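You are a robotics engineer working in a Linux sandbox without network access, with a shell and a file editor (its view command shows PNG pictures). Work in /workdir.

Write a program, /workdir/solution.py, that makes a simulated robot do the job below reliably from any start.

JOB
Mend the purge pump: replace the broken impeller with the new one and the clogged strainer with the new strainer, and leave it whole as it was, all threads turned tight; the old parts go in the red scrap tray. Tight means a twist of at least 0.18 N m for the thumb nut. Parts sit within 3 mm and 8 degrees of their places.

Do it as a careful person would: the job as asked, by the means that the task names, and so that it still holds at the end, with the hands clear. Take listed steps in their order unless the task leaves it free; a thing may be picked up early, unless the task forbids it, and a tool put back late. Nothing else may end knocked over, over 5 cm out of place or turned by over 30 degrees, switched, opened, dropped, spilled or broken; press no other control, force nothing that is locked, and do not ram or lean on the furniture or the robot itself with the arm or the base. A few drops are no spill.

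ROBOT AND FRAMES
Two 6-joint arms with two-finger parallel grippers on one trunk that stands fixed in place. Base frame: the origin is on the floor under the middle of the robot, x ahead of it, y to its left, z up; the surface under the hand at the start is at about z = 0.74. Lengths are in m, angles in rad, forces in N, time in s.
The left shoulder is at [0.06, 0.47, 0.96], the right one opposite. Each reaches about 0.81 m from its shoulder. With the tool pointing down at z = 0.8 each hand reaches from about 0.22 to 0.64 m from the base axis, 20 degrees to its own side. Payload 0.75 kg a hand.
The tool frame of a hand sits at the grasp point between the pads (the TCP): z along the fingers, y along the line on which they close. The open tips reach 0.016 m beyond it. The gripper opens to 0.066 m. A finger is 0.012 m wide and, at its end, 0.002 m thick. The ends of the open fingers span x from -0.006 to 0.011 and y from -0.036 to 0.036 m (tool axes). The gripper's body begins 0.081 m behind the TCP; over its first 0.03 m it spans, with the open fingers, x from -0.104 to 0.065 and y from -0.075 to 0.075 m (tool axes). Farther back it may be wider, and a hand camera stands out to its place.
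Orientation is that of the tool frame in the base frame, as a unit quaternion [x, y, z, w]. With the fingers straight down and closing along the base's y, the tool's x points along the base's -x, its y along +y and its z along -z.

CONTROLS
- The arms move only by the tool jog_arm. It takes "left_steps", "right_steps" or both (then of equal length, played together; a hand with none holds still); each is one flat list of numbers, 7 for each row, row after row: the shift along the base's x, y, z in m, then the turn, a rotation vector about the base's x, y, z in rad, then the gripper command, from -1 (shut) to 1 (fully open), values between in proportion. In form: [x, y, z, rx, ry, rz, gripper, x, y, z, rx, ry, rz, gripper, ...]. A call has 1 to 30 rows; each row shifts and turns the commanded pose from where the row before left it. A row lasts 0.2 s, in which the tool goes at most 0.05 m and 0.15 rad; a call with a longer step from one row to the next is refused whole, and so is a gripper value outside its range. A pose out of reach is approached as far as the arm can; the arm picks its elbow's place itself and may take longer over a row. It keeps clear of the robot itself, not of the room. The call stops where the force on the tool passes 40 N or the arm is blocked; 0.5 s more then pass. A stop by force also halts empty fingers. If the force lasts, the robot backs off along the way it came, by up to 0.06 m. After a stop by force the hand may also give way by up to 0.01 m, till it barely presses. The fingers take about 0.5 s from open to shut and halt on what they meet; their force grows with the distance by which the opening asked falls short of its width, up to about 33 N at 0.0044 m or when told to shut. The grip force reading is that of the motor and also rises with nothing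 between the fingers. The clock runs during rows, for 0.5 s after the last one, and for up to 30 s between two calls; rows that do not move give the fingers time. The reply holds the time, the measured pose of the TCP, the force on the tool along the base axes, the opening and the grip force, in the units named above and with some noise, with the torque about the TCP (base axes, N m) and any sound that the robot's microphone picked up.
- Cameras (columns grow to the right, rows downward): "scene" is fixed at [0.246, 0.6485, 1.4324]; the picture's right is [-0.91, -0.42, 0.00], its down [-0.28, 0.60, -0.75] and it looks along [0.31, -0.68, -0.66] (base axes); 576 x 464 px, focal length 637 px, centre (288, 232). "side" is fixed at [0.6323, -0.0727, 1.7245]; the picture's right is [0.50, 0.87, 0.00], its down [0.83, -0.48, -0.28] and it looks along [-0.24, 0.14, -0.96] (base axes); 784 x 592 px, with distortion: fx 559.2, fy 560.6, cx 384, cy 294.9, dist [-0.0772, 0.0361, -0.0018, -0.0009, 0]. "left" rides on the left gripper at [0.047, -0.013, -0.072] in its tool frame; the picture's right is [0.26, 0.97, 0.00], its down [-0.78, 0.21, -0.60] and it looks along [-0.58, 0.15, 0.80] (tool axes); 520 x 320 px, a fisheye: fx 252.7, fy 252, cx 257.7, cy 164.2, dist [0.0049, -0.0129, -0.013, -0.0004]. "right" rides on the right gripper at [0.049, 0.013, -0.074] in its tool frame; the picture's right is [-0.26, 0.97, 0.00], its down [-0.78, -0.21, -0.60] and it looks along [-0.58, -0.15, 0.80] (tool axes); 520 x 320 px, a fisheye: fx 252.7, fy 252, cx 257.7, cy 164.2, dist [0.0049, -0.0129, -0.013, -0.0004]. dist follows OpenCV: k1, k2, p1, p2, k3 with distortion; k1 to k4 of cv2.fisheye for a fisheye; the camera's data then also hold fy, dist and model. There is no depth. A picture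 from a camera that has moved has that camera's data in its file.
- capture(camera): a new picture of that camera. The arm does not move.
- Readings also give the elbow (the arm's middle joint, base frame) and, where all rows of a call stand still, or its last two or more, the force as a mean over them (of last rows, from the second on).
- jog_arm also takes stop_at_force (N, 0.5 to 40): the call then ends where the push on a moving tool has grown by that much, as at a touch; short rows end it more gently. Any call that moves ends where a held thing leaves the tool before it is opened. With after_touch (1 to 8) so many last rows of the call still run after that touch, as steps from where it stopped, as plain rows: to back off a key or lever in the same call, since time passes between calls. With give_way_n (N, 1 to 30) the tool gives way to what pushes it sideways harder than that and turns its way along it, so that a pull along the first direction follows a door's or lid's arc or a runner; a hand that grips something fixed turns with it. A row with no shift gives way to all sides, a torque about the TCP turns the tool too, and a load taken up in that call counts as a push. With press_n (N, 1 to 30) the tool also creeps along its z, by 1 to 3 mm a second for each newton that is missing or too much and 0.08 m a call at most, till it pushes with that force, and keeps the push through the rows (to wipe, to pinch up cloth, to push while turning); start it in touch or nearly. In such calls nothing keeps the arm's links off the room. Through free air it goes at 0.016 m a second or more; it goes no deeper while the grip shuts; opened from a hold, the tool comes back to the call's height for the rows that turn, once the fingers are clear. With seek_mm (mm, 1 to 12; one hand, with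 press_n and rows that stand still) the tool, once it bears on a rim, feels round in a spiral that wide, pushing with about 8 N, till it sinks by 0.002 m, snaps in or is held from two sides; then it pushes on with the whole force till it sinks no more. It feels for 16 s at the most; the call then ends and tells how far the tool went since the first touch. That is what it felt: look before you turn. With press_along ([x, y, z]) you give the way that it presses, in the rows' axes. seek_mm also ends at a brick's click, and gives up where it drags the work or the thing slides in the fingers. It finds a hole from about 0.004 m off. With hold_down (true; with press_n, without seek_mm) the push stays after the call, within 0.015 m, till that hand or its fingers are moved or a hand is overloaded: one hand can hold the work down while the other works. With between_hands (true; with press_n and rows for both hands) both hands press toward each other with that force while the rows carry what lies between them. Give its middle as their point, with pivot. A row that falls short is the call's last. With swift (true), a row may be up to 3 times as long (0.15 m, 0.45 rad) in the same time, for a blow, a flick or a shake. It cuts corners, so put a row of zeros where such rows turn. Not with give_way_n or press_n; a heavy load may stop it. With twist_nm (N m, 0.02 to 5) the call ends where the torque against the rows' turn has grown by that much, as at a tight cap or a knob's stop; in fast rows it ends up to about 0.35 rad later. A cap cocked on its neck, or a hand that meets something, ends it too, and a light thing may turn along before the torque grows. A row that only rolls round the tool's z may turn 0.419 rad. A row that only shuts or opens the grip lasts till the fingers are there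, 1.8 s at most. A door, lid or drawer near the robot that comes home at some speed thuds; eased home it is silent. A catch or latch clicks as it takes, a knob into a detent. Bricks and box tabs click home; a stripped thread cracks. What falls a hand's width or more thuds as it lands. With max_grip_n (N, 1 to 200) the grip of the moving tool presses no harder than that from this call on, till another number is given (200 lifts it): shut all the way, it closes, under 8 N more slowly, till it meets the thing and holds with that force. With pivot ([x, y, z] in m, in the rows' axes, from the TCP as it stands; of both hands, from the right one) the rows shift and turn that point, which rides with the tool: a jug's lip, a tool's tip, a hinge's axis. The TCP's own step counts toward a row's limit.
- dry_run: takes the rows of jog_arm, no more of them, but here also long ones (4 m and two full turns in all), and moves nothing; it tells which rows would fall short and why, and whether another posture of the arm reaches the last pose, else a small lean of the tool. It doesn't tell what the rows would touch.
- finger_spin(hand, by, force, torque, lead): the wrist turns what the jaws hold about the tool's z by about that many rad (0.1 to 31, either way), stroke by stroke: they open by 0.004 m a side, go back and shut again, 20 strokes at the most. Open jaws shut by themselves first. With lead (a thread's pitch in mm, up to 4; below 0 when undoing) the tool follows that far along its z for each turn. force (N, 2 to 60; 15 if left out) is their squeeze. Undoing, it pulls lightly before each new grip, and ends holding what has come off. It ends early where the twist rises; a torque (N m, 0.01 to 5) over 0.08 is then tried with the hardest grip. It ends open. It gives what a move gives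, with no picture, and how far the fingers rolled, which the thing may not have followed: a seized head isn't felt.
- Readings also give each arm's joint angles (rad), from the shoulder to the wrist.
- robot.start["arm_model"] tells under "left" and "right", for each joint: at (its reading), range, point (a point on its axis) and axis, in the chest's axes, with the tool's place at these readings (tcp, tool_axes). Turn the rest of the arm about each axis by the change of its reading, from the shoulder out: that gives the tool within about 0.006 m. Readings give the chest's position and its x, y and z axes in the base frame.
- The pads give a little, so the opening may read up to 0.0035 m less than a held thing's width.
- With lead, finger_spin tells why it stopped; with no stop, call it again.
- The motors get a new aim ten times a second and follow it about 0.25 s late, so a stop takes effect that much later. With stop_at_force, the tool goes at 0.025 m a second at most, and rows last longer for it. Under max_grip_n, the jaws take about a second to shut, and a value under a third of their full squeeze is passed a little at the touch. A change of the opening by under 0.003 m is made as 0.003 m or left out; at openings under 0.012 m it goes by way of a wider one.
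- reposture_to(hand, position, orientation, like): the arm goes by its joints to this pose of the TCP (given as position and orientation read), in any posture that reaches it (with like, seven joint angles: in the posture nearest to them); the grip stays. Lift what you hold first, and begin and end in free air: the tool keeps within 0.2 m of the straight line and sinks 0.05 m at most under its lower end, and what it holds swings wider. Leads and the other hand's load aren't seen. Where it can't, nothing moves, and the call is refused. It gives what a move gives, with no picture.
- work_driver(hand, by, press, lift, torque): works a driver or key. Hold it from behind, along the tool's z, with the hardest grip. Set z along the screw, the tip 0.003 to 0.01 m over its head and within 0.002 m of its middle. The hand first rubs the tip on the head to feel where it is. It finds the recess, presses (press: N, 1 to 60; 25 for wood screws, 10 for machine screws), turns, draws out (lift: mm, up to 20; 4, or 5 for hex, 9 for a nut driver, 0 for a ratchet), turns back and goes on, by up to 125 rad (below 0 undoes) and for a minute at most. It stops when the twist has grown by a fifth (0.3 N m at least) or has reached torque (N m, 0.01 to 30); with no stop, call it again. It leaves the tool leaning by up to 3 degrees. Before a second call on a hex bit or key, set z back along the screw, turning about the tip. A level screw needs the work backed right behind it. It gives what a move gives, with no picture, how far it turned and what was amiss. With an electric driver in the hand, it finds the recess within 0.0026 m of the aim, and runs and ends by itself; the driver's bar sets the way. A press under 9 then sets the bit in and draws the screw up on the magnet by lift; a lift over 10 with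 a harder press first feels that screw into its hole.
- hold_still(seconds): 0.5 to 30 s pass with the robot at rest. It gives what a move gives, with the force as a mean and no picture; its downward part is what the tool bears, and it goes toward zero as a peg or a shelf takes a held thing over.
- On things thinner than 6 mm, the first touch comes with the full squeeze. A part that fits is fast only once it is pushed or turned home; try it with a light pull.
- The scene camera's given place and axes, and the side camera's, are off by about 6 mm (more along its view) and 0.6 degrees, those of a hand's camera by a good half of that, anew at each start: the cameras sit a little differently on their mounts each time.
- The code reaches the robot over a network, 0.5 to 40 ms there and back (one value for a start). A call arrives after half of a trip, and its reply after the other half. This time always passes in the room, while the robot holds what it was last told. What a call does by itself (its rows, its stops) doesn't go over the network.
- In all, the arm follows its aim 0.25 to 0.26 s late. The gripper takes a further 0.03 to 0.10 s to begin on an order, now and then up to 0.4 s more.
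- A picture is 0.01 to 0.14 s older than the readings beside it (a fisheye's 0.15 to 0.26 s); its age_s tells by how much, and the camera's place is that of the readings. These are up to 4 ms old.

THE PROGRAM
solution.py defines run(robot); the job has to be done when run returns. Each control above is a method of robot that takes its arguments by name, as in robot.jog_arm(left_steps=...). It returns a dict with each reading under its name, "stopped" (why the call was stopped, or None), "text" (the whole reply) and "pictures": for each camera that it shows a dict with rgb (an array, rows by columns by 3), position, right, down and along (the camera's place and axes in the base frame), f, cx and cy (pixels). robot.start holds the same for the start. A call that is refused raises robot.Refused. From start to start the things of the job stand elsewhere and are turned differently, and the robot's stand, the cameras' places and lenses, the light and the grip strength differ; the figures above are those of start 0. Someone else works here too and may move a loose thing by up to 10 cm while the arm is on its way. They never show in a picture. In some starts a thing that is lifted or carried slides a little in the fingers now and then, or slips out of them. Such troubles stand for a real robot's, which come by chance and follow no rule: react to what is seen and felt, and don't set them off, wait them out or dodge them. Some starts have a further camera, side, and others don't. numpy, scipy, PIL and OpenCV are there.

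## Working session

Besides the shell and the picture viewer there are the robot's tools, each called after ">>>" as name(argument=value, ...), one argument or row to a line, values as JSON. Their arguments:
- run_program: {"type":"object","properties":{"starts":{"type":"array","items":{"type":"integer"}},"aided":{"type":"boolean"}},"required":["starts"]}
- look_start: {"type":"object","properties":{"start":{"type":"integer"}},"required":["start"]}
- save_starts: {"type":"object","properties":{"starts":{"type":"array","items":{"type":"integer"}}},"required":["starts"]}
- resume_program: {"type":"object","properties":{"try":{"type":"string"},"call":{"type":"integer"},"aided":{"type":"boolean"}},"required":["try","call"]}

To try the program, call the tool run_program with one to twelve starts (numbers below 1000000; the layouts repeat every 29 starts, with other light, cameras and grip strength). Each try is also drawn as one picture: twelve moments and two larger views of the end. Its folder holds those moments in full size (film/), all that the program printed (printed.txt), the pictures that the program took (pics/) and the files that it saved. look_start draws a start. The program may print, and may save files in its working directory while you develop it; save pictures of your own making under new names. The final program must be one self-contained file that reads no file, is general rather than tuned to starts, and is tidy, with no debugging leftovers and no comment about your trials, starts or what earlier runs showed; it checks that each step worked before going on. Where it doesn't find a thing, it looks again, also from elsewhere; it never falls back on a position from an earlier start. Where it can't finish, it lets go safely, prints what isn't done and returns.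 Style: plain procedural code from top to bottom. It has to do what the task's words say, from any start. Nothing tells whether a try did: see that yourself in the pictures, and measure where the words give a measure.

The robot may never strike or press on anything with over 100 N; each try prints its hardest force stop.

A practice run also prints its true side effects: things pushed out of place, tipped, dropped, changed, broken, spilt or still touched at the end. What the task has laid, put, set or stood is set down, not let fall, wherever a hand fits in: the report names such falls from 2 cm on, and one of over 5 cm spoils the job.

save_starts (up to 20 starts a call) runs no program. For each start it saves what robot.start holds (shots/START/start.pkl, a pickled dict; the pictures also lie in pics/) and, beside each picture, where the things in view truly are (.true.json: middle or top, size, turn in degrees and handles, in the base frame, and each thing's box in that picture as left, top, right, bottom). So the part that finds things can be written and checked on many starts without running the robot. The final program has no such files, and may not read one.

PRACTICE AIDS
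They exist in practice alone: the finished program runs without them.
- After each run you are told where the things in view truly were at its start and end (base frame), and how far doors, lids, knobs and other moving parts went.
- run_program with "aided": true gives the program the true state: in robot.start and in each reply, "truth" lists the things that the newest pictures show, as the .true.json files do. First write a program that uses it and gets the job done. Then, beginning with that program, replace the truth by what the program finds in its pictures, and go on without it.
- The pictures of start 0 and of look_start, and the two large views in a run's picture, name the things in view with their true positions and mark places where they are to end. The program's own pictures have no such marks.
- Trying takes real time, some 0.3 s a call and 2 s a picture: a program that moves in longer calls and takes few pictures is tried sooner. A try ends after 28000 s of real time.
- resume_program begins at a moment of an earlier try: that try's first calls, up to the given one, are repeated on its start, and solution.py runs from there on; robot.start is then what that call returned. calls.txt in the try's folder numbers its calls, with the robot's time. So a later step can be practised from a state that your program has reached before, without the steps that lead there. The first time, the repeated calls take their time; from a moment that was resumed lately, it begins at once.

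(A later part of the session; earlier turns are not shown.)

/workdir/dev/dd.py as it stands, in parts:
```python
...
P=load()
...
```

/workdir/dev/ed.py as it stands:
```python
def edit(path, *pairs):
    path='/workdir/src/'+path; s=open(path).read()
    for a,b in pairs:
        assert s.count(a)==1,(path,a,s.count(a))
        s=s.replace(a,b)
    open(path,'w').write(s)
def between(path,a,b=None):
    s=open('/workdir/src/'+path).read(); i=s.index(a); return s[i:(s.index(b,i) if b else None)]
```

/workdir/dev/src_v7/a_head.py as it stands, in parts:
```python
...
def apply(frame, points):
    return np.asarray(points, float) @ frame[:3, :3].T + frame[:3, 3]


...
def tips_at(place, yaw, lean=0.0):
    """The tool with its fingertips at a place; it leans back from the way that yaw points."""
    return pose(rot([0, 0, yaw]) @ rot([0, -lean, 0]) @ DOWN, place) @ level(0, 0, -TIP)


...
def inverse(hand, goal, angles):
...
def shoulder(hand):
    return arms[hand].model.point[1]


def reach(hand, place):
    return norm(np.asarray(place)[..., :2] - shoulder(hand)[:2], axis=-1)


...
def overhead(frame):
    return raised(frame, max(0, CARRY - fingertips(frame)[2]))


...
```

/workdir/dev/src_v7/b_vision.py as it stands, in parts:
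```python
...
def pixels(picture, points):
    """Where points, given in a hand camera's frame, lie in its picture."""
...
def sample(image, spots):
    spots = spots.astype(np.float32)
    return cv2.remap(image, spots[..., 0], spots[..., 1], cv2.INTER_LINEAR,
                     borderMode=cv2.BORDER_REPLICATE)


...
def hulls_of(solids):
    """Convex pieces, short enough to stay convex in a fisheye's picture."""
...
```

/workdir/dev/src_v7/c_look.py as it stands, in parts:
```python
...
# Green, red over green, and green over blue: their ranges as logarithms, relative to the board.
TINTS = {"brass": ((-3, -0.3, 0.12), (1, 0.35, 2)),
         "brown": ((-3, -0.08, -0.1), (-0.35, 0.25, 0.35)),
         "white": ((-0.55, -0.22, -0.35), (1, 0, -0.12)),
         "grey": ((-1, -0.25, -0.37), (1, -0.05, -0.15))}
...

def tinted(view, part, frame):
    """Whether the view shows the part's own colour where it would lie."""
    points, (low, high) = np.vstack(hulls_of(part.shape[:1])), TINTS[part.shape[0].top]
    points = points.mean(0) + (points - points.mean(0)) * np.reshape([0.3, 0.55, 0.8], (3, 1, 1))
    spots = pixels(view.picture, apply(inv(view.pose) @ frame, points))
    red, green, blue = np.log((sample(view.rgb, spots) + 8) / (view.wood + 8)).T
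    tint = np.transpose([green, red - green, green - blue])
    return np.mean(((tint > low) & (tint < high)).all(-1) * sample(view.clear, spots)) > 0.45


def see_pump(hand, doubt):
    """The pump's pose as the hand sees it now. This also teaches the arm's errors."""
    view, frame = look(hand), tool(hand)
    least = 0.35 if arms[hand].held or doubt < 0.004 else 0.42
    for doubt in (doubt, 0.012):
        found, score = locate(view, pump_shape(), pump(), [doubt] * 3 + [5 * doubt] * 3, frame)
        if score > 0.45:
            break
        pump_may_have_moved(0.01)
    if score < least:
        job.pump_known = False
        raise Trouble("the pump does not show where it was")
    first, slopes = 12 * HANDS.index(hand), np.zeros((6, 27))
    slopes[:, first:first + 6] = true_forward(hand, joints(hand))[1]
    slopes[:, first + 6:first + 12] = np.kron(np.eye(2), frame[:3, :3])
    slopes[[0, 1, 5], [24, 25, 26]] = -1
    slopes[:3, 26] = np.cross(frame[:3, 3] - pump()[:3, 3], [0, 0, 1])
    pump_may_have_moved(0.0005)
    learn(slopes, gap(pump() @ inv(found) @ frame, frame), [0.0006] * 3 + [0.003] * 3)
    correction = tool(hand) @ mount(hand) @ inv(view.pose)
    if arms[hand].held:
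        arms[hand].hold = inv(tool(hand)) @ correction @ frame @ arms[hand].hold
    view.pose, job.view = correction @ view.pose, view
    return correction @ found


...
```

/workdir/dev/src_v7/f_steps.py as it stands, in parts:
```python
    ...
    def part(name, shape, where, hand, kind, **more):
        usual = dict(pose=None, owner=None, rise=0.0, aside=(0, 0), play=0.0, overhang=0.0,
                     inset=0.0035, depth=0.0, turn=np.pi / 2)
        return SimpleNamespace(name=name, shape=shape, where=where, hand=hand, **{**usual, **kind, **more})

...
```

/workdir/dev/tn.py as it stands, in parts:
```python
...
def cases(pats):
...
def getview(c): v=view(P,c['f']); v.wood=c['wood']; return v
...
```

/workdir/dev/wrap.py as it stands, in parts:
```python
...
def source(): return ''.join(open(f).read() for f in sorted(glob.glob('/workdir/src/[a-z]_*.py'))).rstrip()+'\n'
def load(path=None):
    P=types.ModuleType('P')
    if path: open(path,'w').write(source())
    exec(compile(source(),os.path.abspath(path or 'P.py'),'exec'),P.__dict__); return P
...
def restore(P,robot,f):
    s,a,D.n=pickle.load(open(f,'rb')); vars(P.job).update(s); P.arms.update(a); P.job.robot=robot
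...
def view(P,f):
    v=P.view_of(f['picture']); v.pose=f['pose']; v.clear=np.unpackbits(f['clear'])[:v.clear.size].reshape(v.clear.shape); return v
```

```bash
cd /workdir; ls dev; cat dev/probe_tumble.py; cat dev/devsol.py; cat dev/wrap.py
```

```text
__pycache__
aimlog.py
ba.py
build.py
calls.py
col.py
cross.py
dd.py
devsol.py
drag.py
ed.py
fing.py
geo.py
hy.py
hy2.py
idn.py
idn2.py
idn3.py
jl.py
kin.py
lg.py
m1.py
m2.py
mot.py
mot_old.py
names.py
o.sh
p1.pkl
p1.py
p2.pkl
p2.py
p3.py
pl.py
plan.py
plot.py
probe_009.py
probe_014.py
probe_drop.py
probe_drop2.py
probe_inject.py
probe_nuts.py
probe_tumble.py
rec.py
rec2.py
rec3.py
sag.pkl
sag.py
shapes.py
show.png
show.py
slip.py
src_v1
src_v2
src_v3
src_v4
src_v5
src_v6
src_v7
stud.png
stud2.png
studb.py
studc.py
studd.py
stude.py
studv.py
summ.sh
summ2.sh
sv.py
sv2.py
sv3.py
tn.py
vis.py
wrap.py
import sys; sys.path.insert(0,'/workdir/dev')
from wrap import *
from probe_inject import watch
def main(P,robot):
    k=int(os.getcwd().split('start')[-1]); R=np.random.default_rng(k); j=P.job; watch(P)
    P.begin(robot); P.carry_out('find',P.get_bearings); P.carry_out('reach',P.bring_within_reach)
    def drop(part,mode,done):
        if not done:
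            P.fetch(part); h=part.hand
            if mode=='cover': g=P.overhead(P.carrying(part,P.seat_of(part,P.pump())@P.level(0,R.choice([-1,1])*R.uniform(.026,.034),0),0))
            elif mode=='pump': f=P.pump()@P.level(R.uniform(-.05,.05),R.choice([-1,1])*.03,0); g=P.overhead(P.carrying(part,f,P.outward(h,f[:3,3])))
            else:
                f=P.free_spot(part); a=R.uniform(0,7); g=P.overhead(P.carrying(part,f,P.outward(h,f[:3,3])))@P.nudge(np.r_[0,0,0,.3*np.cos(a),.3*np.sin(a),0])
            P.travel(h,g); done.append(1)
            print('INJECT',part.name,mm((P.tool(h)@P.arms[h].hold)[:3,3])); P.send(h,[part.width+.008]); P.send(h,[0.0]); raise P.Trouble('injected')
        done.append(1)
        if len(done)>5: raise RuntimeError('gave up')
        P.lay_aside(part)
    plan=[(j.nuts[0],'board'),(j.nuts[1],''),(j.cover,'cover'),(j.nuts[1],'board')] if k%3 else [(j.new[1],'board'),(j.new[0],'pump'),(j.nuts[1],'board'),(j.new[1],'board')]
    for part,mode in plan:
        if j.reply['time']>950: break
        if not(P.carry_out(part.name,drop,part,mode,[]) if mode else P.carry_out(part.name,P.lay_aside,part)): break
def run(robot): probe(robot,main)
import sys; sys.path.insert(0,'/workdir/dev')
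from wrap import *
def run(robot): probe(robot,lambda P,r:P.run(r))
"""development wrapper: logging, marks, resume"""
import sys,glob,types,pickle,time,traceback,os
import numpy as np, cv2
def source(): return ''.join(open(f).read() for f in sorted(glob.glob('/workdir/src/[a-z]_*.py'))).rstrip()+'\n'
def load(path=None):
    P=types.ModuleType('P')
    if path: open(path,'w').write(source())
    exec(compile(source(),os.path.abspath(path or 'P.py'),'exec'),P.__dict__); return P
mm=lambda v:' '.join('%.1f'%(x*1000) for x in np.ravel(v))
D=types.SimpleNamespace(n=0,k=0,truth=None,log=[],fits=[],pics=[])
class Recorder:
    def __init__(s,robot): s.robot=robot; s.start=robot.start; s.Refused=robot.Refused
    def __getattr__(s,name):
        def f(**kw):
            r=getattr(s.robot,name)(**kw); D.n+=1
            if name=='capture':
                D.truth=r.get('truth'); p=r['pictures'][kw['camera']]; p['n']=D.n; p['truth']=D.truth; p['cam']=kw['camera']
            else:
                D.log.append((D.n,name,kw,r)); odd=[l for l in r['text'].split('\n') if any(w in l for w in('reach','sound','heard','stopped'))]
                if odd or r['stopped']: print('  !',D.n,r['stopped'],odd)
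            return r
        return f
def draw(P,view,solids,T,f=2,ground='wood'):
    im=(255*(view.picture['rgb']/255.)**.75).astype(np.uint8); im=cv2.resize(im,None,fx=f,fy=f,interpolation=cv2.INTER_CUBIC)
    fit=P.refine(view,P.outline(solids,ground),P.inv(view.pose)@T,np.eye(4),np.full(6,1e-9),np.zeros(6),(2.5,))
    if fit.score:
        for u,w in zip(P.pixels(view.picture,P.apply(P.inv(view.pose)@T,fit.points)),fit.weight): cv2.circle(im,tuple(int(round(v*16)) for v in (u+.5)*f-.5),16 if f>1.5 else 8,(0,255,0) if w>.35 else (255,0,0),-1,cv2.LINE_AA,4)
    return im
def true(name,near=None):
    c=[t for t in D.truth or [] if name in t['name'] and 'tilt' in t]
    if near is not None: c.sort(key=lambda t:np.linalg.norm(np.array(t['centre'])-near))
    return c[0] if c else None
def tname(p): return 'thumb nut' if 'nut' in p.name else p.name
def tstr(t): return '%s y%d t%d'%(' '.join('%d'%round(x*1000) for x in t['centre']),t['yaw'],t['tilt']) if t else ''
def hook(P):
    loc=P.locate
    def locate(view,solids,guess,doubt,pivot=None,ground='wood'):
        T,s=loc(view,solids,guess,doubt,pivot,ground); who=sys._getframe(1).f_code.co_name
        D.fits.append(dict(n=D.n,who=who,picture=view.picture,pose=view.pose,clear=np.packbits(view.clear),solids=solids,guess=guess,doubt=doubt,pivot=pivot,ground=ground,T=T,score=s))
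        e=P.gap(T,guess); print('   fit',D.n,who,'%.2f'%s,'d',mm(e[:3]),'|',' '.join('%d'%round(x*1000) for x in e[3:]),'at',mm(T[:3,3])); return T,s
    P.locate=locate
    def note(tag,hand,found=None,*more):
        r=P.job.reply; a=P.arms[hand]; s=''
        if a.held and found is not None:
            R=P.inv(found)@P.tool(hand)@a.hold; s='foot %s tilt %s yaw %d'%(mm(R[:3,3]-a.held.seat),mm(R[:2,2]),P.yaw_of(R)*1000 if a.held is P.job.cover else 0)
        elif found is not None: s='tip '+mm(P.apply(P.inv(found)@P.tool(hand),[0,0,.016]))
        print(' ',D.n,tag,s,'defl',*np.round((a.aim-P.aim_for(hand,P.joints(hand)))*1000).astype(int),'w',mm(P.width(hand)),'Fz',r[hand+'_wrist_force'][2],'M',r[hand+'_ft_torque'][2],*more)
    P.note=note
    def spy(name):
        f=getattr(P,name)
        def g(*a,**k):
            T,s=f(*a,**k); print('   spot',D.n,sys._getframe(1).f_code.co_name,'%.2f'%s,mm(T[:2,3]),'%d'%np.degrees(P.yaw_of(T))); return T,s
        setattr(P,name,g)
    spy('best_pose')
    co=P.carry_out
    def carry_out(name,*a):
        ok=co(name,*a); D.k+=1; print('STEP',name,ok); mark(P,'%d'%D.k); return ok
    P.carry_out=carry_out
def mark(P,tag):
    pickle.dump(({k:v for k,v in vars(P.job).items() if k!='robot'},P.arms,D.n),open(f'state_{tag}.pkl','wb'))
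    print('MARK',tag,D.n,'t',P.job.reply['time'],'|',*['%s %s;'%(t['name'].replace('purge pump ','')[:9],tstr(t)) for t in D.truth or [] if 'tilt' in t and 'shirt' not in t['name']])
def restore(P,robot,f):
    s,a,D.n=pickle.load(open(f,'rb')); vars(P.job).update(s); P.arms.update(a); P.job.robot=robot
def probe(robot,main):
    robot=Recorder(robot); t=time.time(); out=sys.stdout; sys.stdout=open('out.txt','w',1); P=load('P.py'); hook(P)
    try: main(P,robot)
    except Exception: print(traceback.format_exc()[-900:])
    finally: pickle.dump((D.log,D.fits),open('log.pkl','wb')); print('real %d cpu %d'%(time.time()-t,time.process_time())); sys.stdout=out
def from_truth(P,T=None):
    D.truth=T or D.truth; j=P.job
    for p in j.new+[j.tray]:
        t=true(p.name)
        if t and p.where in('board','lost'): p.where='board'; p.pose=P.level(*t['centre'][:2],P.BOARD,np.radians(t['yaw'])); p.hand=min(P.HANDS,key=lambda h:P.reach(h,p.pose[:3,3]))
    t=true('board'); j.board=P.level(*t['centre'][:2],P.BOARD,np.radians(t['yaw']))
def fits(run): return pickle.load(open(f'/workdir/runs/{run}/log.pkl','rb'))[1]
def view(P,f):
    v=P.view_of(f['picture']); v.pose=f['pose']; v.clear=np.unpackbits(f['clear'])[:v.clear.size].reshape(v.clear.shape); return v
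```

```bash
cd /workdir; cat dev/tn.py; echo ------; cat dev/rec2.py; echo ------; cat dev/rec3.py; echo -----; cat dev/dd.py; echo ----; cat /tmp/w.py; cat dev/ed.py; cat dev/summ2.sh
```

```text
from dd import *
import re
def cases(pats):
    out=[]
    for run in sorted(sum([glob.glob('/workdir/runs/'+p) for p in pats],[])):
        L=[l for l in open(run+'/out.txt') if l.startswith('RECOG')]
        if not L: continue
        F=fits(run.split('/')[-1]); restore(P,None,run+'/state_1.pkl')
        for l in L:
            m=re.match(r'RECOG (\d+) (.*) (\d\.\d\d) (\w+) t(\d+) (\S+) (\S+) (\S+) \| true ?(.*)',l); n=int(m[1]); c=np.array([m[6],m[7],m[8]],float)/1000; p=[q for q in P.job.parts if q.name==m[2]][0]
            G=[f for f in F if f['n']==n]; f=min(G,key=lambda f:np.linalg.norm(P.apply(f['T'],P.middle_of(p.shape))-c)+abs(f['score']-float(m[3])))
            t=m[9].split(); ok=bool(t) and np.linalg.norm(np.array(t[:2],float)/1000-c[:2])<.015
            out.append(dict(id=run.split('start')[-1]+':%d'%n,part=p,f=f,ok=ok,tilt=int(m[5]),true=int(t[4][1:]) if ok else -1,wood=P.arms[f['picture']['cam']].wood,c=c,score=f['score'],all=[(g['T'],g['score']) for g in G]))
    return out
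def getview(c): v=view(P,c['f']); v.wood=c['wood']; return v
def tints(v,p,T):
    pts=np.vstack(P.hulls_of(p.shape[:1])); m=pts.mean(0); pts=np.array([m+(pts-m)*k for k in(.3,.55,.8)])
    u=P.pixels(v.picture,P.apply(P.inv(v.pose)@T,pts)); r,g,b=np.log((P.sample(v.rgb,u)+8)/(v.wood+8))[P.sample(v.clear,u)>0].T
    return np.c_[g,r-g,g-b]
if __name__=='__main__':
    C=cases(['025_*','026_*']); pickle.dump(C,open('/tmp/cases.pkl','wb')); ims=[]
    for c in C:
        v=getview(c); t=P.tinted(v,c['part'],c['f']['T'])
        if t!=c['ok'] and c['score']>.37 or c['id']=='301:475':
            x=tints(v,c['part'],c['f']['T']); print(c['id'],c['part'].name,c['ok'],'%.2f'%c['score'],np.round(np.percentile(x,[15,50,85],axis=0).T,2).tolist(),np.round(c['wood']))
            ims.append(label(crop(draw(P,v,c['part'].shape,c['f']['T'],2.5),v,c['c'],2.5,80),c['id']))
    sheet(ims,9)
------
from rec import *
import warnings; warnings.simplefilter('ignore')
tag=sys.argv[1]; PL=pickle.load(open(f'/tmp/places{tag}.pkl','rb')); ims=[]; F=[]
def colour(v,p,T):
    pts=np.vstack(P.hulls_of(p.shape[:1])); m=pts.mean(0); pts=np.array([m+(pts-m)*k for k in(.3,.55,.8)])
    u=P.pixels(v.picture,P.apply(P.inv(v.pose)@T,pts)); c=np.log((P.sample(v.rgb,u)+8)/(v.wood+8))[P.sample(v.clear,u)>0]
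    r,g,b=np.median(c,0) if len(c) else (0,0,0); return 'G%.1f %.2f %.2f %s'%(g,r-g,g-b,P.tinted(v,p,T))
for d in drops(tag+'_*'):
    if not d.near: continue
    p=prep(d); v=d.near[0]; L=PL[tag+d.id]; good=[g for g in L if np.linalg.norm(g[:2,3]-d.c[:2])<.03]
    g=good[0] if good else P.level(*d.c[:2],P.BOARD+.066*(d.c[2]>.8),np.radians(d.truth['yaw']))
    T,s=P.recognise(v,p,g); e=P.apply(T,P.middle_of(p.shape))-d.c
    print('%-5s %-16s t%-3d -> %3d %.2f e %s'%(d.id,d.name,d.truth['tilt'],np.degrees(P.tilt_of(T)),s,np.round(e*1000).astype(int)),colour(v,p,T))
    ims.append(label(crop(draw(P,v,p.shape,T,2.5),v,d.c,2.5,80),d.id))
    n=0
    for g in L:
        q=P.apply(P.inv(v.pose),g[:3,3]); u=P.pixels(v.picture,q)
        if np.linalg.norm(g[:2,3]-d.c[:2])>.04 and P.sample(v.clear,u[None,None])[0,0] and np.linalg.norm(q)<.3 and n<1:
            T,s=P.recognise(v,p,g); n+=1
            if s>.42: print('      false %.2f'%s,colour(v,p,T)); F.append(label(crop(draw(P,v,p.shape,T,2.5),v,g[:3,3],2.5,80),d.id+' F%.2f'%s))
pickle.dump((ims,F),open(f'/tmp/ims{tag}.pkl','wb'))
------
from rec import *
import copy
tag=sys.argv[1]
class Stub:
    Refused=KeyError
    def jog_arm(s,**kw):
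        h=[k for k in kw if k.endswith('_steps')][0][:-6]; a=P.arms[h]; q=a.aim.copy()
        for _ in range(5): q=q+a.aim-P.aim_for(h,q)
        r=dict(P.job.reply); J=np.array(r[h+'_joint angles']); J[P.JOINTS]=q*a.model.sign; r[h+'_joint angles']=J; r[h+'_width']=a.opening or s.w; r['stopped']=None; r['text']=''; return r
fo=P.follow; LOG=[]
def follow(h,path,press=False): LOG.extend((h,np.array(q),P.arms[h].opening or P.job.robot.w) for q in path); fo(h,path,press)
P.follow=follow; P.see_fallen=lambda p,d:p.pose; P.look=lambda h:None; P.see_loose=lambda h,p,d:p.pose; P.note=lambda *a:None
ch=P.choose_handle
def choose(p):
    t=time.time(); h,l=ch(p); P.job.robot.w=h.width; g=l; D.h=h
    print('   handle',h.hand,'w%.0f'%(h.width*1000),'depth',h.depth,'tool tilt %.2f'%(np.pi-P.tilt_of(g)),'y.z %.2f'%g[2,1],'%.0fs'%(time.time()-t),end=' '); return h,l
P.choose_handle=choose
lg=P.let_go
def let_go(p,w): T=P.tool(p.hand)@P.arms[p.hand].hold; print('release tilt %.2f low %.1f at %s'%(P.tilt_of(T),1000*(P.lowest(p.shape,T)-P.BOARD),mm(T[:2,3])),end=' '); lg(p,w)
P.let_go=let_go
mv=P.move
def move(h,*g,**k):
    if len(g)>5: T=g[0]@P.arms[h].hold; print('\n  arc start tilt %.2f low %.1f'%(P.tilt_of(T),1000*(P.lowest(P.arms[h].held.shape,T)-P.BOARD)),[mm(P.fingertips(x)) for x in g[::4]],'far end',mm(P.apply(T,[2.1*P.arms[h].held.shape[0].middle[0],0,0])))
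    mv(h,*g,**k)
P.move=move
f=f'/tmp/poses{tag}.pkl'; PO=pickle.load(open(f,'rb')) if os.path.exists(f) else {}; PL=pickle.load(open(f'/tmp/places{tag}.pkl','rb'))
for d in drops(tag+'_*'):
    if not d.near or sys.argv[2:] and sys.argv[2] not in d.name: continue
    p=prep(d); P.job.robot=Stub(); P.job.robot.w=0
    if d.id not in PO:
        good=[g for g in PL[tag+d.id] if np.linalg.norm(g[:2,3]-d.c[:2])<.03]
        PO[d.id]=P.recognise(d.near[0],p,good[0] if good else P.level(*d.c[:2],P.BOARD+.066*(d.c[2]>.8),np.radians(d.truth['yaw'])))[0]
    log=pickle.load(open(f'/workdir/runs/{tag}_start{d.id.split(".")[0]}/state_1.pkl','rb')); P.job.reply=log[0]['reply']
    for h in P.HANDS: P.arms[h].aim=log[1][h].aim; P.arms[h].parked=False; P.arms[h].held=None
    p.pose=PO[d.id]; LOG.clear()
    print('%-5s %-16s t%-3d at %s z%d'%(d.id,d.name,d.truth['tilt'],mm(d.c[:2]),d.c[2]*1000),'in pump',np.round(P.apply(P.inv(P.pump()),d.c)*1000)[:2],'tray %d'%(1000*P.distance(P.TRAY,P.job.tray.pose,d.c)),p.hand,'%.2f'%P.reach(p.hand,d.c))
    try: P.stand_up(p)
    except P.Trouble as e: print('TROUBLE',e)
    if LOG:
        Q=np.array([q for h,q,o in LOG]); room=[min(P.room_at(x:=P.apply(P.true_forward(h,q)[0],P.hand_points(o)),P.job.tray).min(),x[:,2].min()-P.BOARD) for h,q,o in LOG]
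        print('\n   J5 %.2f..%.2f J4 %.2f roll %.2f elbow %.2f room %.1f'%(Q[:,4].min(),Q[:,4].max(),np.abs(Q[:,3]).max(),np.abs(Q[:,5]).max(),Q[:,2].min(),1000*min(room)),p.where)
pickle.dump(PO,open(f,'wb'))
-----
import sys; sys.path.insert(0,'/workdir/dev')
from wrap import *
P=load()
def drops(pat='023_*'):
    for f in sorted(glob.glob(f'/workdir/runs/{pat}/drop_*.pkl')):
        d=pickle.load(open(f,'rb')); vars(P.job).update(d['job']); P.arms.update(d['arms'])
        for k in('far','near'):
            V=[]
            for x in d[k]: v=view(P,x); v.wood=x['wood']; V.append(v)
            d[k]=V
        d['part']=[p for p in P.job.parts if p.name==d['name']][0]; d['id']=f.split('start')[-1].replace('/drop_','.')[:-4]; d['c']=np.array(d['truth']['centre'])
        yield types.SimpleNamespace(**d)
def crop(im,v,c,f,h=90):
    u=((P.pixels(v.picture,P.apply(P.inv(v.pose),c))+.5)*f).astype(int); im=cv2.copyMakeBorder(im,h,h,h,h,0); u=np.clip(u,0,[520*f-1,320*f-1]).astype(int); return im[u[1]:u[1]+2*h,u[0]:u[0]+2*h].copy()
def sheet(ims,n):
    ims=ims+[0*ims[0]]*(-len(ims)%n); cv2.imwrite('/workdir/dev/show.png',np.vstack([np.hstack(ims[i:i+n]) for i in range(0,len(ims),n)])[...,::-1])
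def label(im,s): cv2.putText(im,s,(2,12),0,.42,(0,0,0),3); cv2.putText(im,s,(2,12),0,.42,(255,255,255),1); return im
if __name__=='__main__':
    ims=[]
    for d in drops():
        if 'nut' in d.name and d.c[2]<.8:
            for v in d.near[:2]: ims.append(label(crop(cv2.resize(v.picture['rgb'],None,fx=2.5,fy=2.5,interpolation=cv2.INTER_CUBIC),v,d.c,2.5,80),'%s t%d'%(d.id,d.truth['tilt'])))
    sheet(ims,8)
----
import sys; sys.path.insert(0,'/workdir/dev')
from dd import *
np.set_printoptions(precision=2,suppress=True)
restore(P,None,'/workdir/runs/026_start302/state_3.pkl'); a=P.arms['left']
def follow(h,path,press=False):
    if len(path)>10: print(np.array(path)[::4])
P.follow=follow; P.send=lambda *a,**k:None
fs=P.free_spot
def f(*a): r=fs(*a); print(a[1],r[:3,3],P.yaw_of(r)); return r
P.free_spot=f; P.lay_down(a.held)
def edit(path, *pairs):
    path='/workdir/src/'+path; s=open(path).read()
    for a,b in pairs:
        assert s.count(a)==1,(path,a,s.count(a))
        s=s.replace(a,b)
    open(path,'w').write(s)
def between(path,a,b=None):
    s=open('/workdir/src/'+path).read(); i=s.index(a); return s[i:(s.index(b,i) if b else None)]
for d in runs/$1_start${2:-*}; do echo "== $d $(tail -1 $d/out.txt) hovers $(grep -c hover $d/out.txt)"; grep -E "^  !|Trouble|STEP.*False|Error|Not done|INJECT|HANDLE|RECOG.*True|RELEASE" $d/out.txt | grep -vE "injected|thud" | sed 's/Trouble trying to/T:/; s/; the commanded.*//' | cut -c1-115 | uniq; grep -E "stroke|STEP screw" $d/out.txt | awk '{ if ($2=="stroke") {a=b;b=c;c=$NF} else printf "  twist %s %s %s;",a,b,c } END {print ""}'; done
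```

```bash
cd /workdir; cat dev/probe_inject.py; sed -i 's/print(a\[1\],r/print(a[1:],r/' /tmp/w.py; ls runs/026_start302; python3 /tmp/w.py; bash dev/summ2.sh 026 302
```

```text
import sys; sys.path.insert(0,'/workdir/dev')
from wrap import *
PLANS={0:[('left nut',1),('broken impeller',1),('right nut',2)],1:[('right nut',1),('new impeller',1),('left nut',2)],
       2:[('left nut',1),('cover',1),('clogged strainer',1)],3:[('right nut',1),('new strainer',1),('cover',2)],
       4:[('cover',1),('broken impeller',1),('new impeller',1)],5:[('left nut',1),('right nut',1),('clogged strainer',1)]}
def inject(P,k):
    R=np.random.default_rng(k); plan=list(PLANS[k%len(PLANS)]); n={}; cut=[]
    th,fl,fo=P.take_hold,P.fly,P.follow
    def take_hold(p,f):
        th(p,f)
        if not p.owner: n[p.name]=n.get(p.name,0)+1
    def fly(h,g,o):
        p=P.arms[h].held
        if p and not p.owner and (p.name,n[p.name]) in plan:
            plan.remove((p.name,n[p.name])); n[p.name]-=1
            two=P.overhead(P.tool(h))[2,3]>P.tool(h)[2,3]+.01
            cut[:]=[h,int(two and R.random()<.7)]
        fl(h,g,o)
    def follow(h,path,press=False):
        if cut and cut[0]==h:
            if cut[1]==0:
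                cut.clear(); p=P.arms[h].held; fo(h,path[:max(1,int(R.random()*len(path)))])
                print('INJECT',p.name,mm((P.tool(h)@P.arms[h].hold)[:3,3])); P.send(h,[p.width+.008]); P.send(h,[0.0]); raise P.Trouble('injected')
            cut[1]-=1
        fo(h,path,press)
    P.take_hold,P.fly,P.follow=take_hold,fly,follow
def watch(P):
    ch,rc,lg=P.choose_handle,P.recognise,P.let_go
    def choose(p):
        h,l=ch(p); g=l; print('HANDLE',D.n,h.hand,'w%.0f'%(h.width*1000),'depth',h.depth,'tool tilt %.2f'%(np.pi-P.tilt_of(g)),'y.z %.2f'%g[2,1]); return h,l
    def recognise(v,p,g):
        T,s=rc(v,p,g)
        if p.where=='fallen': print('RECOG',D.n,p.name,'%.2f'%s,P.tinted(v,p,T),'t%d'%np.degrees(P.tilt_of(T)),mm(P.apply(T,P.middle_of(p.shape))),'| true',tstr(true(tname(p),T[:3,3])))
        return T,s
    def let_go(p,w):
        if p.owner: T=P.tool(p.hand)@P.arms[p.hand].hold; print('RELEASE',D.n,'tilt %.2f low %.1f at %s'%(P.tilt_of(T),1000*(P.lowest(p.shape,T)-P.BOARD),mm(T[:2,3])))
        lg(p,w)
    P.choose_handle,P.recognise,P.let_go=choose,recognise,let_go
def main(P,robot):
    k=int(os.getcwd().split('start')[-1]); watch(P)
    if 200<=k<300: inject(P,k)
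    P.run(robot)
def run(robot): probe(robot,main)
P.py
calls.txt
film
film.png
log.pkl
out.txt
pics
printed.txt
solution.py
state_1.pkl
state_2.pkl
state_3.pkl
() [0.4  0.28 0.75] -2.1107963267948966
([np.float64(0.75), 0],) [0.47 0.2  0.75] -2.1107963267948966
[[ 0.28  0.37  1.59  0.05  1.13 -1.12]
 [ 0.35  0.27  1.81  0.22  0.76 -0.52]
 [ 0.5   0.21  2.01  0.27  0.32  0.08]
 [ 0.6   0.29  2.09 -1.18  0.04  1.03]]
[[ 0.27  0.41  1.54 -0.    1.2  -1.27]
 [ 0.27  0.44  1.54 -0.    1.18 -1.27]
 [ 0.27  0.48  1.54 -0.    1.17 -1.27]
 [ 0.27  0.51  1.54 -0.    1.15 -1.27]
 [ 0.27  0.55  1.54 -0.    1.13 -1.27]
 [ 0.27  0.58  1.54 -0.    1.11 -1.27]
 [ 0.27  0.62  1.54 -0.    1.08 -1.27]
 [ 0.27  0.65  1.54 -0.    1.05 -1.27]
 [ 0.27  0.68  1.54 -0.    1.02 -1.27]]
[[ 0.27  0.41  1.54 -0.    1.2  -1.27]
 [ 0.27  0.44  1.54 -0.    1.18 -1.27]
 [ 0.27  0.48  1.54 -0.    1.17 -1.27]
 [ 0.27  0.51  1.54 -0.    1.15 -1.27]
 [ 0.27  0.55  1.54 -0.    1.13 -1.27]
 [ 0.27  0.58  1.54 -0.    1.11 -1.27]
 [ 0.27  0.62  1.54 -0.    1.08 -1.27]
 [ 0.27  0.65  1.54 -0.    1.05 -1.27]
 [ 0.27  0.68  1.54 -0.    1.02 -1.27]]
== runs/026_start302 real 960 cpu 66 hovers 0
INJECT left nut 475.6 193.7 876.9
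RECOG 181 left nut 0.63 True t179 502.7 129.6 758.4 | true 501 129 758 y-45 t180
HANDLE 181 left w25 depth 0.001 tool tilt 0.59 y.z -0.01
RELEASE 201 tilt 1.83 low 0.1 at 496.7 358.7
RECOG 221 left nut 0.70 True t90 497.2 352.0 761.9 | true 497 352 762 y-178 t90
HANDLE 221 left w25 depth 0.005 tool tilt 0.69 y.z 0.00
T: left nut: the left arm can't go that way smoothly
STEP left nut False
```

```bash
cd /workdir; cat > /tmp/j5.py <<'E'
import sys; sys.path.insert(0,'/workdir/dev')
from dd import *
np.set_printoptions(precision=2,suppress=True,linewidth=150)
restore(P,None,'/workdir/runs/026_start302/state_1.pkl'); h='left'; S=P.shoulder(h)
for lean in (.75,.6,-.6):
  for dyaw in (0,.6):
    print('lean',lean,'dyaw',dyaw)
    for r in (.32,.38,.42,.46,.5,.55,.6):
        o=-.7; pl=np.r_[S[:2]+r*np.array([np.cos(o),np.sin(o)]),P.BOARD+.01]
        g=P.tips_at(pl,o+dyaw,lean); q0=np.array([.5,.6,1.4,0,1.2,0])
        q=P.inverse(h,g,q0); q2=P.inverse(h,P.overhead(g),q)
        print('  r',r,'wrist %.2f'%P.reach(h,P.apply(g,[0,0,-.2])),q,q2)
E
python3 /tmp/j5.py
```

```text
lean 0.75 dyaw 0
  r 0.32 wrist 0.17 [ 0.7   0.38  2.74 -0.   -0.73 -0.  ] [ 0.7  -0.29  2.7  -0.05 -0.02  0.05]
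  r 0.38 wrist 0.23 [ 0.7   0.41  2.53 -0.   -0.55  0.  ] [ 0.7  -0.09  2.5  -0.05 -0.01  0.05]
  r 0.42 wrist 0.27 [ 0.7   0.45  2.39 -0.   -0.45  0.  ] [ 0.7   0.02  2.36  0.06  0.01 -0.06]
  r 0.46 wrist 0.31 [ 0.7   0.51  2.24 -0.   -0.35  0.  ] [ 0.7   0.13  2.21  0.01  0.05 -0.01]
  r 0.5 wrist 0.35 [ 0.7   0.57  2.08 -0.   -0.26  0.  ] [ 0.7   0.23  2.06  0.01  0.11 -0.01]
  r 0.55 wrist 0.40 [ 0.7   0.65  1.87 -0.01 -0.13  0.  ] [ 0.7   0.36  1.85  0.    0.19 -0.  ]
  r 0.6 wrist 0.45 [ 0.7   0.76  1.64 -0.16 -0.    0.16] [ 0.7   0.5   1.61  0.    0.28 -0.  ]
lean 0.75 dyaw 0.6
  r 0.32 wrist 0.22 [ 1.1   0.4   2.6  -1.99  0.68  2.94] [ 1.1  -0.15  2.56 -1.22  0.66  1.98]
  r 0.38 wrist 0.27 [ 1.01  0.45  2.4  -1.91  0.61  2.73] [ 1.01  0.02  2.36 -1.21  0.61  1.89]
  r 0.42 wrist 0.31 [ 0.97  0.5   2.25 -1.81  0.57  2.57] [ 0.97  0.12  2.22 -1.17  0.6   1.81]
  r 0.46 wrist 0.35 [ 0.94  0.56  2.1  -1.7   0.54  2.4 ] [ 0.94  0.22  2.07 -1.11  0.6   1.72]
  r 0.5 wrist 0.39 [ 0.92  0.63  1.94 -1.55  0.52  2.21] [ 0.92  0.32  1.91 -1.04  0.61  1.61]
  r 0.55 wrist 0.44 [ 0.89  0.72  1.72 -1.35  0.52  1.96] [ 0.89  0.45  1.69 -0.94  0.65  1.46]
  r 0.6 wrist 0.49 [ 0.87  0.84  1.47 -1.14  0.55  1.69] [ 0.87  0.59  1.44 -0.83  0.7   1.31]
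lean 0.6 dyaw 0
  r 0.32 wrist 0.20 [ 0.7   0.28  2.67 -0.   -0.41  0.  ] [ 0.7  -0.27  2.58  0.    0.23 -0.  ]
  r 0.38 wrist 0.26 [ 0.7   0.36  2.45 -0.   -0.27  0.  ] [ 0.7  -0.08  2.39  0.    0.23 -0.  ]
  r 0.42 wrist 0.30 [ 0.7   0.41  2.31 -0.   -0.18  0.  ] [ 0.7   0.04  2.24  0.    0.26 -0.  ]
  r 0.46 wrist 0.34 [ 0.7   0.48  2.15 -0.01 -0.09  0.01] [ 0.7   0.15  2.09  0.    0.3  -0.  ]
  r 0.5 wrist 0.38 [ 0.7   0.55  1.99  0.29  0.   -0.3 ] [ 0.7   0.25  1.93  0.    0.36 -0.  ]
  r 0.55 wrist 0.43 [ 0.7   0.65  1.77  0.01  0.12 -0.01] [ 0.7   0.39  1.71  0.    0.44 -0.  ]
  r 0.6 wrist 0.48 [ 0.7   0.77  1.52  0.    0.26 -0.  ] [ 0.7   0.54  1.46  0.    0.54 -0.  ]
lean 0.6 dyaw 0.6
  r 0.32 wrist 0.23 [ 1.    0.32  2.55 -1.83  0.48  2.67] [ 1.   -0.16  2.48 -0.88  0.62  1.58]
  r 0.38 wrist 0.29 [ 0.94  0.4   2.34 -1.63  0.44  2.38] [ 0.94  0.01  2.28 -0.84  0.6   1.49]
  r 0.42 wrist 0.33 [ 0.91  0.46  2.2  -1.47  0.43  2.17] [ 0.91  0.12  2.14 -0.8   0.61  1.42]
  r 0.46 wrist 0.37 [ 0.89  0.53  2.04 -1.29  0.43  1.96] [ 0.89  0.22  1.98 -0.75  0.63  1.34]
  r 0.5 wrist 0.41 [ 0.87  0.61  1.87 -1.12  0.45  1.75] [ 0.87  0.33  1.81 -0.69  0.66  1.25]
  r 0.55 wrist 0.45 [ 0.85  0.71  1.64 -0.91  0.51  1.5 ] [ 0.85  0.47  1.58 -0.62  0.73  1.15]
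  r 0.6 wrist 0.50 [ 0.84  0.84  1.37 -0.74  0.6   1.29] [ 0.84  0.62  1.31 -0.55  0.82  1.04]
lean -0.6 dyaw 0
  r 0.32 wrist 0.44 [ 0.7   0.68  1.7   0.    1.36 -0.  ] [ 0.7   0.43  1.65  0.    1.66 -0.  ]
  r 0.38 wrist 0.50 [ 0.7   0.83  1.38  0.    1.53 -0.  ] [ 0.7   0.62  1.32  0.    1.8  -0.  ]
  r 0.42 wrist 0.54 [ 0.7   0.96  1.12  0.    1.66 -0.  ] [ 0.7   0.77  1.05  0.    1.93 -0.  ]
  r 0.46 wrist 0.58 [ 0.7   1.14  0.76  0.    1.85 -0.  ] [ 0.7   0.98  0.64  0.    2.12 -0.  ]
  r 0.5 wrist 0.62 [ 0.7   1.41  0.21  0.    2.13 -0.  ] [ 0.7   1.21  0.21  0.    2.33 -0.  ]
  r 0.55 wrist 0.67 [0.7  1.41 0.2  0.   2.13 0.  ] [ 0.7   1.22  0.2   0.    2.32 -0.  ]
  r 0.6 wrist 0.72 [0.69 1.4  0.2  0.   2.12 0.01] [0.7  1.24 0.2  0.   2.3  0.  ]
lean -0.6 dyaw 0.6
  r 0.32 wrist 0.43 [0.54 0.65 1.77 0.25 1.28 0.29] [0.54 0.39 1.72 0.24 1.59 0.37]
  r 0.38 wrist 0.49 [0.56 0.79 1.48 0.26 1.43 0.35] [0.56 0.56 1.42 0.26 1.71 0.42]
  r 0.42 wrist 0.53 [0.57 0.9  1.24 0.26 1.55 0.39] [0.57 0.7  1.17 0.27 1.81 0.46]
  r 0.46 wrist 0.56 [0.58 1.05 0.93 0.27 1.7  0.44] [0.58 0.87 0.85 0.28 1.95 0.51]
  r 0.5 wrist 0.60 [0.59 1.36 0.31 0.3  2.01 0.54] [0.59 1.18 0.25 0.33 2.23 0.61]
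  r 0.55 wrist 0.65 [0.59 1.41 0.2  0.27 2.06 0.54] [0.59 1.22 0.2  0.29 2.24 0.59]
  r 0.6 wrist 0.70 [0.6  1.4  0.2  0.25 2.05 0.52] [0.6  1.24 0.2  0.25 2.22 0.56]
```

```bash
cd /workdir/dev; cat > /tmp/e1.py <<'E'
import sys; sys.path.insert(0,'/workdir/dev')
from ed import *
edit('c_look.py',(between('c_look.py','def tinted','def see_pump'),'''def tinted(view, part, frame):
    """Whether the view shows the part's own colour where it would lie, and another one round it."""
    points, (low, high) = np.vstack(hulls_of(part.shape[:1])), TINTS[part.shape[0].top]
    spots = pixels(view.picture, apply(inv(view.pose) @ frame, points))
    rim = cv2.convexHull(np.float32(spots))[:, 0] - spots.mean(0)
    spots = spots.mean(0) + rim * np.reshape([0.3, 0.55, 0.8, 1.4, 1.7], (5, 1, 1))
    red, green, blue = np.log((sample(view.rgb, spots) + 8) / (view.wood + 8)).T
    tint = np.transpose([green, red - green, green - blue])
    own = ((tint > low) & (tint < high)).all(-1) * sample(view.clear, spots)
    apart = norm((tint[3:] - np.median(tint[:3], axis=(0, 1))) / [0.25, 0.08, 0.1], axis=-1) > 1
    return own[:3].mean() > 0.45 and apart.mean() > 0.7


'''),('"brass": ((-3, -0.3, 0.12)','"brass": ((-3, -0.3, 0.22)'))
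E
python3 /tmp/e1.py; cat > /tmp/t2.py <<'E'
import sys; sys.path.insert(0,'/workdir/dev')
from tn import *
import inspect
src=source(); a=src.index('def tinted'); b=src.index('def see_pump')
exec(src[a:b].replace('def tinted','def tinted2').replace('return own[:3].mean() > 0.45 and apart.mean() > 0.7','return own[:3].mean(),apart.mean(),np.round(np.median(tint[:3],axis=(0,1)),2)'),P.__dict__)
C=pickle.load(open('/tmp/cases.pkl','rb'))
for ok in (True,False):
  for c in C:
    if c['ok']!=ok: continue
    o,a,m=P.tinted2(getview(c),c['part'],c['f']['T'])
    if ok or (o>.2 and c['score']>.3): print(ok,c['id'],c['part'].name,'t',c['tilt'],c['true'],'s %.2f own %.2f apart %.2f'%(c['score'],o,a),m)
E
python3 /tmp/t2.py
```

```text
True 200:174 left nut t 0 0 s 0.56 own 0.45 apart 1.00 [ 0.32 -0.13  0.2 ]
True 200:343 cover t 0 180 s 0.33 own 0.93 apart 1.00 [-0.2  -0.18 -0.3 ]
True 200:345 cover t 1 180 s 0.32 own 1.00 apart 1.00 [-0.18 -0.18 -0.3 ]
True 200:375 cover t 1 180 s 0.31 own 1.00 apart 0.97 [-0.21 -0.18 -0.29]
True 200:377 cover t 0 180 s 0.33 own 0.91 apart 1.00 [-0.18 -0.18 -0.3 ]
True 200:407 cover t 0 180 s 0.32 own 0.88 apart 1.00 [-0.29 -0.18 -0.3 ]
True 200:409 cover t 0 180 s 0.32 own 0.89 apart 1.00 [-0.24 -0.18 -0.3 ]
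True 200:439 cover t 0 180 s 0.34 own 0.91 apart 1.00 [-0.23 -0.18 -0.3 ]
True 200:441 cover t 0 180 s 0.33 own 0.93 apart 1.00 [-0.19 -0.18 -0.3 ]
True 200:472 cover t 0 180 s 0.33 own 0.89 apart 1.00 [-0.28 -0.18 -0.3 ]
True 200:474 cover t 0 180 s 0.33 own 0.88 apart 1.00 [-0.25 -0.18 -0.3 ]
True 200:504 cover t 0 180 s 0.33 own 0.88 apart 1.00 [-0.23 -0.18 -0.3 ]
True 200:506 cover t 0 180 s 0.33 own 0.89 apart 1.00 [-0.16 -0.18 -0.3 ]
True 201:432 new strainer t 45 90 s 0.42 own 0.87 apart 1.00 [ 0.06 -0.14 -0.25]
True 201:482 new strainer t 45 90 s 0.44 own 1.00 apart 1.00 [ 0.13 -0.14 -0.26]
True 201:507 new strainer t 45 90 s 0.39 own 0.87 apart 1.00 [ 0.16 -0.15 -0.26]
True 201:539 new strainer t 45 90 s 0.43 own 0.88 apart 1.00 [ 0.08 -0.14 -0.26]
True 201:564 new strainer t 45 90 s 0.48 own 0.88 apart 1.00 [ 0.07 -0.14 -0.25]
True 201:589 new strainer t 45 90 s 0.42 own 0.86 apart 1.00 [ 0.08 -0.14 -0.25]
True 202:314 cover t 0 0 s 0.77 own 0.89 apart 1.00 [-0.31 -0.17 -0.29]
True 202:422 new impeller t 0 0 s 0.80 own 1.00 apart 0.98 [-0.04 -0.14 -0.24]
True 203:279 right nut t 0 0 s 0.65 own 1.00 apart 1.00 [-0.8   0.17  0.85]
True 203:451 clogged strainer t 92 90 s 0.74 own 0.81 apart 1.00 [-0.53  0.01  0.06]
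True 203:514 cover t 0 0 s 0.73 own 0.82 apart 0.87 [-0.36 -0.17 -0.29]
True 204:188 left nut t 0 0 s 0.69 own 1.00 apart 1.00 [-0.25  0.11  0.7 ]
True 204:366 broken impeller t 136 0 s 0.61 own 0.99 apart 1.00 [-1.15  0.13  0.13]
True 204:409 broken impeller t 0 0 s 0.77 own 1.00 apart 1.00 [-1.08  0.13  0.13]
True 204:701 right nut t 0 0 s 0.67 own 1.00 apart 1.00 [-0.87  0.17  0.85]
True 300:92 new strainer t 89 90 s 0.49 own 1.00 apart 0.90 [ 0.3  -0.14 -0.26]
True 300:132 new strainer t 90 90 s 0.65 own 1.00 apart 1.00 [ 0.28 -0.14 -0.27]
True 300:172 new strainer t 0 180 s 0.75 own 1.00 apart 1.00 [ 0.3  -0.15 -0.27]
True 300:232 new impeller t 0 0 s 0.69 own 0.99 apart 1.00 [-0.01 -0.14 -0.25]
True 300:257 new impeller t 1 0 s 0.72 own 0.99 apart 1.00 [-0.04 -0.14 -0.25]
True 301:155 left nut t 179 180 s 0.64 own 0.92 apart 1.00 [-0.76  0.17  0.76]
True 301:194 left nut t 90 90 s 0.48 own 0.53 apart 1.00 [-0.13 -0.01  0.28]
True 301:232 left nut t 0 0 s 0.57 own 0.88 apart 1.00 [-0.11  0.07  0.66]
True 301:258 left nut t 0 0 s 0.55 own 0.59 apart 1.00 [ 0.11 -0.05  0.35]
True 301:415 cover t 1 12 s 0.40 own 0.95 apart 1.00 [-0.3  -0.18 -0.28]
True 301:475 right nut t 0 180 s 0.48 own 0.94 apart 1.00 [-0.69  0.17  0.84]
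True 302:181 left nut t 179 180 s 0.63 own 1.00 apart 1.00 [-0.72  0.16  0.82]
True 302:221 left nut t 90 90 s 0.70 own 0.92 apart 1.00 [-0.41  0.11  0.73]
True 303:122 new strainer t 89 90 s 0.64 own 1.00 apart 1.00 [ 0.21 -0.15 -0.27]
True 303:160 new strainer t 0 0 s 0.69 own 1.00 apart 1.00 [ 0.22 -0.15 -0.26]
True 303:221 new impeller t 0 0 s 0.77 own 1.00 apart 1.00 [-0.13 -0.16 -0.26]
True 303:350 right nut t 90 90 s 0.63 own 0.91 apart 1.00 [-0.68  0.17  0.66]
True 303:391 right nut t 46 47 s 0.70 own 0.50 apart 1.00 [-1.14  0.34  0.9 ]
True 304:158 left nut t 179 180 s 0.48 own 0.17 apart 1.00 [-0.07  0.04  0.07]
True 304:198 left nut t 179 180 s 0.56 own 0.08 apart 0.46 [-0.01 -0.   -0.03]
True 304:240 left nut t 179 180 s 0.51 own 0.08 apart 0.58 [-0.05  0.02 -0.02]
True 304:269 left nut t 179 180 s 0.54 own 0.08 apart 0.44 [-0.05  0.01 -0.  ]
True 305:181 left nut t 179 180 s 0.64 own 0.10 apart 0.90 [ 0.05 -0.05 -0.13]
True 305:223 left nut t 179 180 s 0.60 own 0.12 apart 0.88 [ 0.03 -0.06 -0.11]
True 305:228 left nut t 90 180 s 0.38 own 0.97 apart 0.98 [-0.39  0.1   0.68]
True 305:264 left nut t 179 180 s 0.62 own 0.10 apart 0.96 [-0.02 -0.07 -0.12]
True 305:307 left nut t 179 180 s 0.63 own 0.09 apart 0.94 [ 0.05 -0.06 -0.13]
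True 306:93 new strainer t 0 0 s 0.77 own 1.00 apart 1.00 [ 0.28 -0.14 -0.25]
True 306:152 new impeller t 0 0 s 0.84 own 1.00 apart 0.92 [-0.06 -0.14 -0.24]
True 306:277 right nut t 179 180 s 0.57 own 1.00 apart 1.00 [-0.48  0.12  0.71]
True 306:319 right nut t 89 90 s 0.56 own 1.00 apart 0.98 [-0.39  0.09  0.64]
True 306:354 right nut t 0 0 s 0.66 own 1.00 apart 1.00 [-0.72  0.16  0.81]
True 306:415 new strainer t 0 0 s 0.80 own 1.00 apart 1.00 [ 0.32 -0.14 -0.25]
True 307:178 left nut t 89 90 s 0.51 own 1.00 apart 1.00 [-0.54  0.14  0.8 ]
True 307:218 left nut t 0 0 s 0.57 own 0.53 apart 1.00 [ 0.23 -0.11  0.24]
True 307:369 cover t 177 178 s 0.60 own 0.84 apart 0.97 [-0.44 -0.18 -0.28]
True 307:408 cover t 0 0 s 0.72 own 1.00 apart 0.87 [-0.17 -0.18 -0.28]
True 307:467 right nut t 179 180 s 0.65 own 0.68 apart 1.00 [-0.31  0.02  0.54]
True 307:506 right nut t 90 90 s 0.53 own 0.95 apart 1.00 [-0.52  0.09  0.5 ]
True 307:545 right nut t 0 0 s 0.57 own 0.00 apart 1.00 [ 0.29 -0.16 -0.26]
True 308:190 left nut t 179 180 s 0.49 own 0.14 apart 0.58 [ 0.1  -0.07  0.02]
True 308:228 left nut t 179 180 s 0.54 own 0.13 apart 0.50 [ 0.05 -0.05 -0.03]
True 308:266 left nut t 179 180 s 0.49 own 0.19 apart 0.56 [-0.02 -0.06  0.03]
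True 308:309 left nut t 179 180 s 0.51 own 0.22 apart 0.67 [-0.05 -0.06  0.05]
True 310:196 left nut t 89 90 s 0.51 own 1.00 apart 1.00 [-0.56  0.15  0.84]
True 310:236 left nut t 0 0 s 0.56 own 0.12 apart 1.00 [ 0.37 -0.16 -0.15]
True 310:271 left nut t 0 0 s 0.66 own 0.04 apart 1.00 [ 0.35 -0.15 -0.19]
True 310:273 left nut t 179 0 s 0.49 own 0.06 apart 1.00 [ 0.38 -0.17 -0.12]
True 310:313 left nut t 0 0 s 0.61 own 0.29 apart 1.00 [ 0.37 -0.16 -0.03]
True 310:315 left nut t 179 0 s 0.48 own 0.06 apart 1.00 [ 0.35 -0.15 -0.13]
True 310:355 left nut t 0 0 s 0.64 own 0.49 apart 1.00 [ 0.22 -0.08  0.18]
False 201:436 new strainer t 38 -1 s 0.48 own 0.24 apart 0.96 [-0.92 -0.14 -0.23]
False 201:438 new strainer t 86 -1 s 0.54 own 0.31 apart 1.00 [-0.49 -0.26 -0.38]
False 201:511 new strainer t 47 -1 s 0.44 own 0.54 apart 0.98 [-0.48 -0.14 -0.24]
False 201:593 new strainer t 48 -1 s 0.42 own 0.56 apart 0.98 [-0.46 -0.14 -0.23]
False 201:604 new strainer t 88 -1 s 0.41 own 1.00 apart 1.00 [-0.31 -0.17 -0.26]
False 201:612 new strainer t 45 -1 s 0.31 own 0.96 apart 0.60 [-0.24 -0.16 -0.25]
False 300:391 right nut t 81 -1 s 0.31 own 0.33 apart 1.00 [-0.87 -0.1  -0.06]
False 300:447 right nut t 66 -1 s 0.35 own 0.86 apart 0.77 [-0.18  0.    0.46]
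False 300:521 right nut t 51 -1 s 0.31 own 0.27 apart 1.00 [-0.92 -0.13 -0.16]
False 303:449 new strainer t 45 -1 s 0.35 own 1.00 apart 1.00 [-0.14 -0.15 -0.25]
False 303:454 new strainer t 92 -1 s 0.48 own 0.83 apart 1.00 [-0.29 -0.18 -0.26]
False 303:481 new strainer t 87 -1 s 0.48 own 0.85 apart 1.00 [-0.15 -0.17 -0.25]
False 303:506 new strainer t 92 -1 s 0.45 own 0.85 apart 1.00 [-0.23 -0.17 -0.26]
False 303:533 new strainer t 92 -1 s 0.43 own 0.88 apart 1.00 [-0.21 -0.18 -0.26]
False 304:165 left nut t 95 -1 s 0.31 own 0.54 apart 0.96 [-0.06 -0.01  0.32]
False 304:170 left nut t 58 -1 s 0.55 own 0.95 apart 0.56 [ 0.13 -0.03  0.33]
False 304:243 left nut t 76 -1 s 0.39 own 1.00 apart 0.73 [-0.07  0.01  0.55]
False 304:272 left nut t 104 -1 s 0.37 own 0.96 apart 0.77 [-0.    0.    0.59]
False 308:238 left nut t 52 -1 s 0.38 own 0.33 apart 1.00 [-1.05 -0.09 -0.12]
False 310:518 cover t 150 -1 s 0.41 own 0.44 apart 0.97 [-0.69  0.18 -0.2 ]
False 310:547 cover t 150 -1 s 0.37 own 0.44 apart 0.97 [-0.53  0.17 -0.2 ]
```

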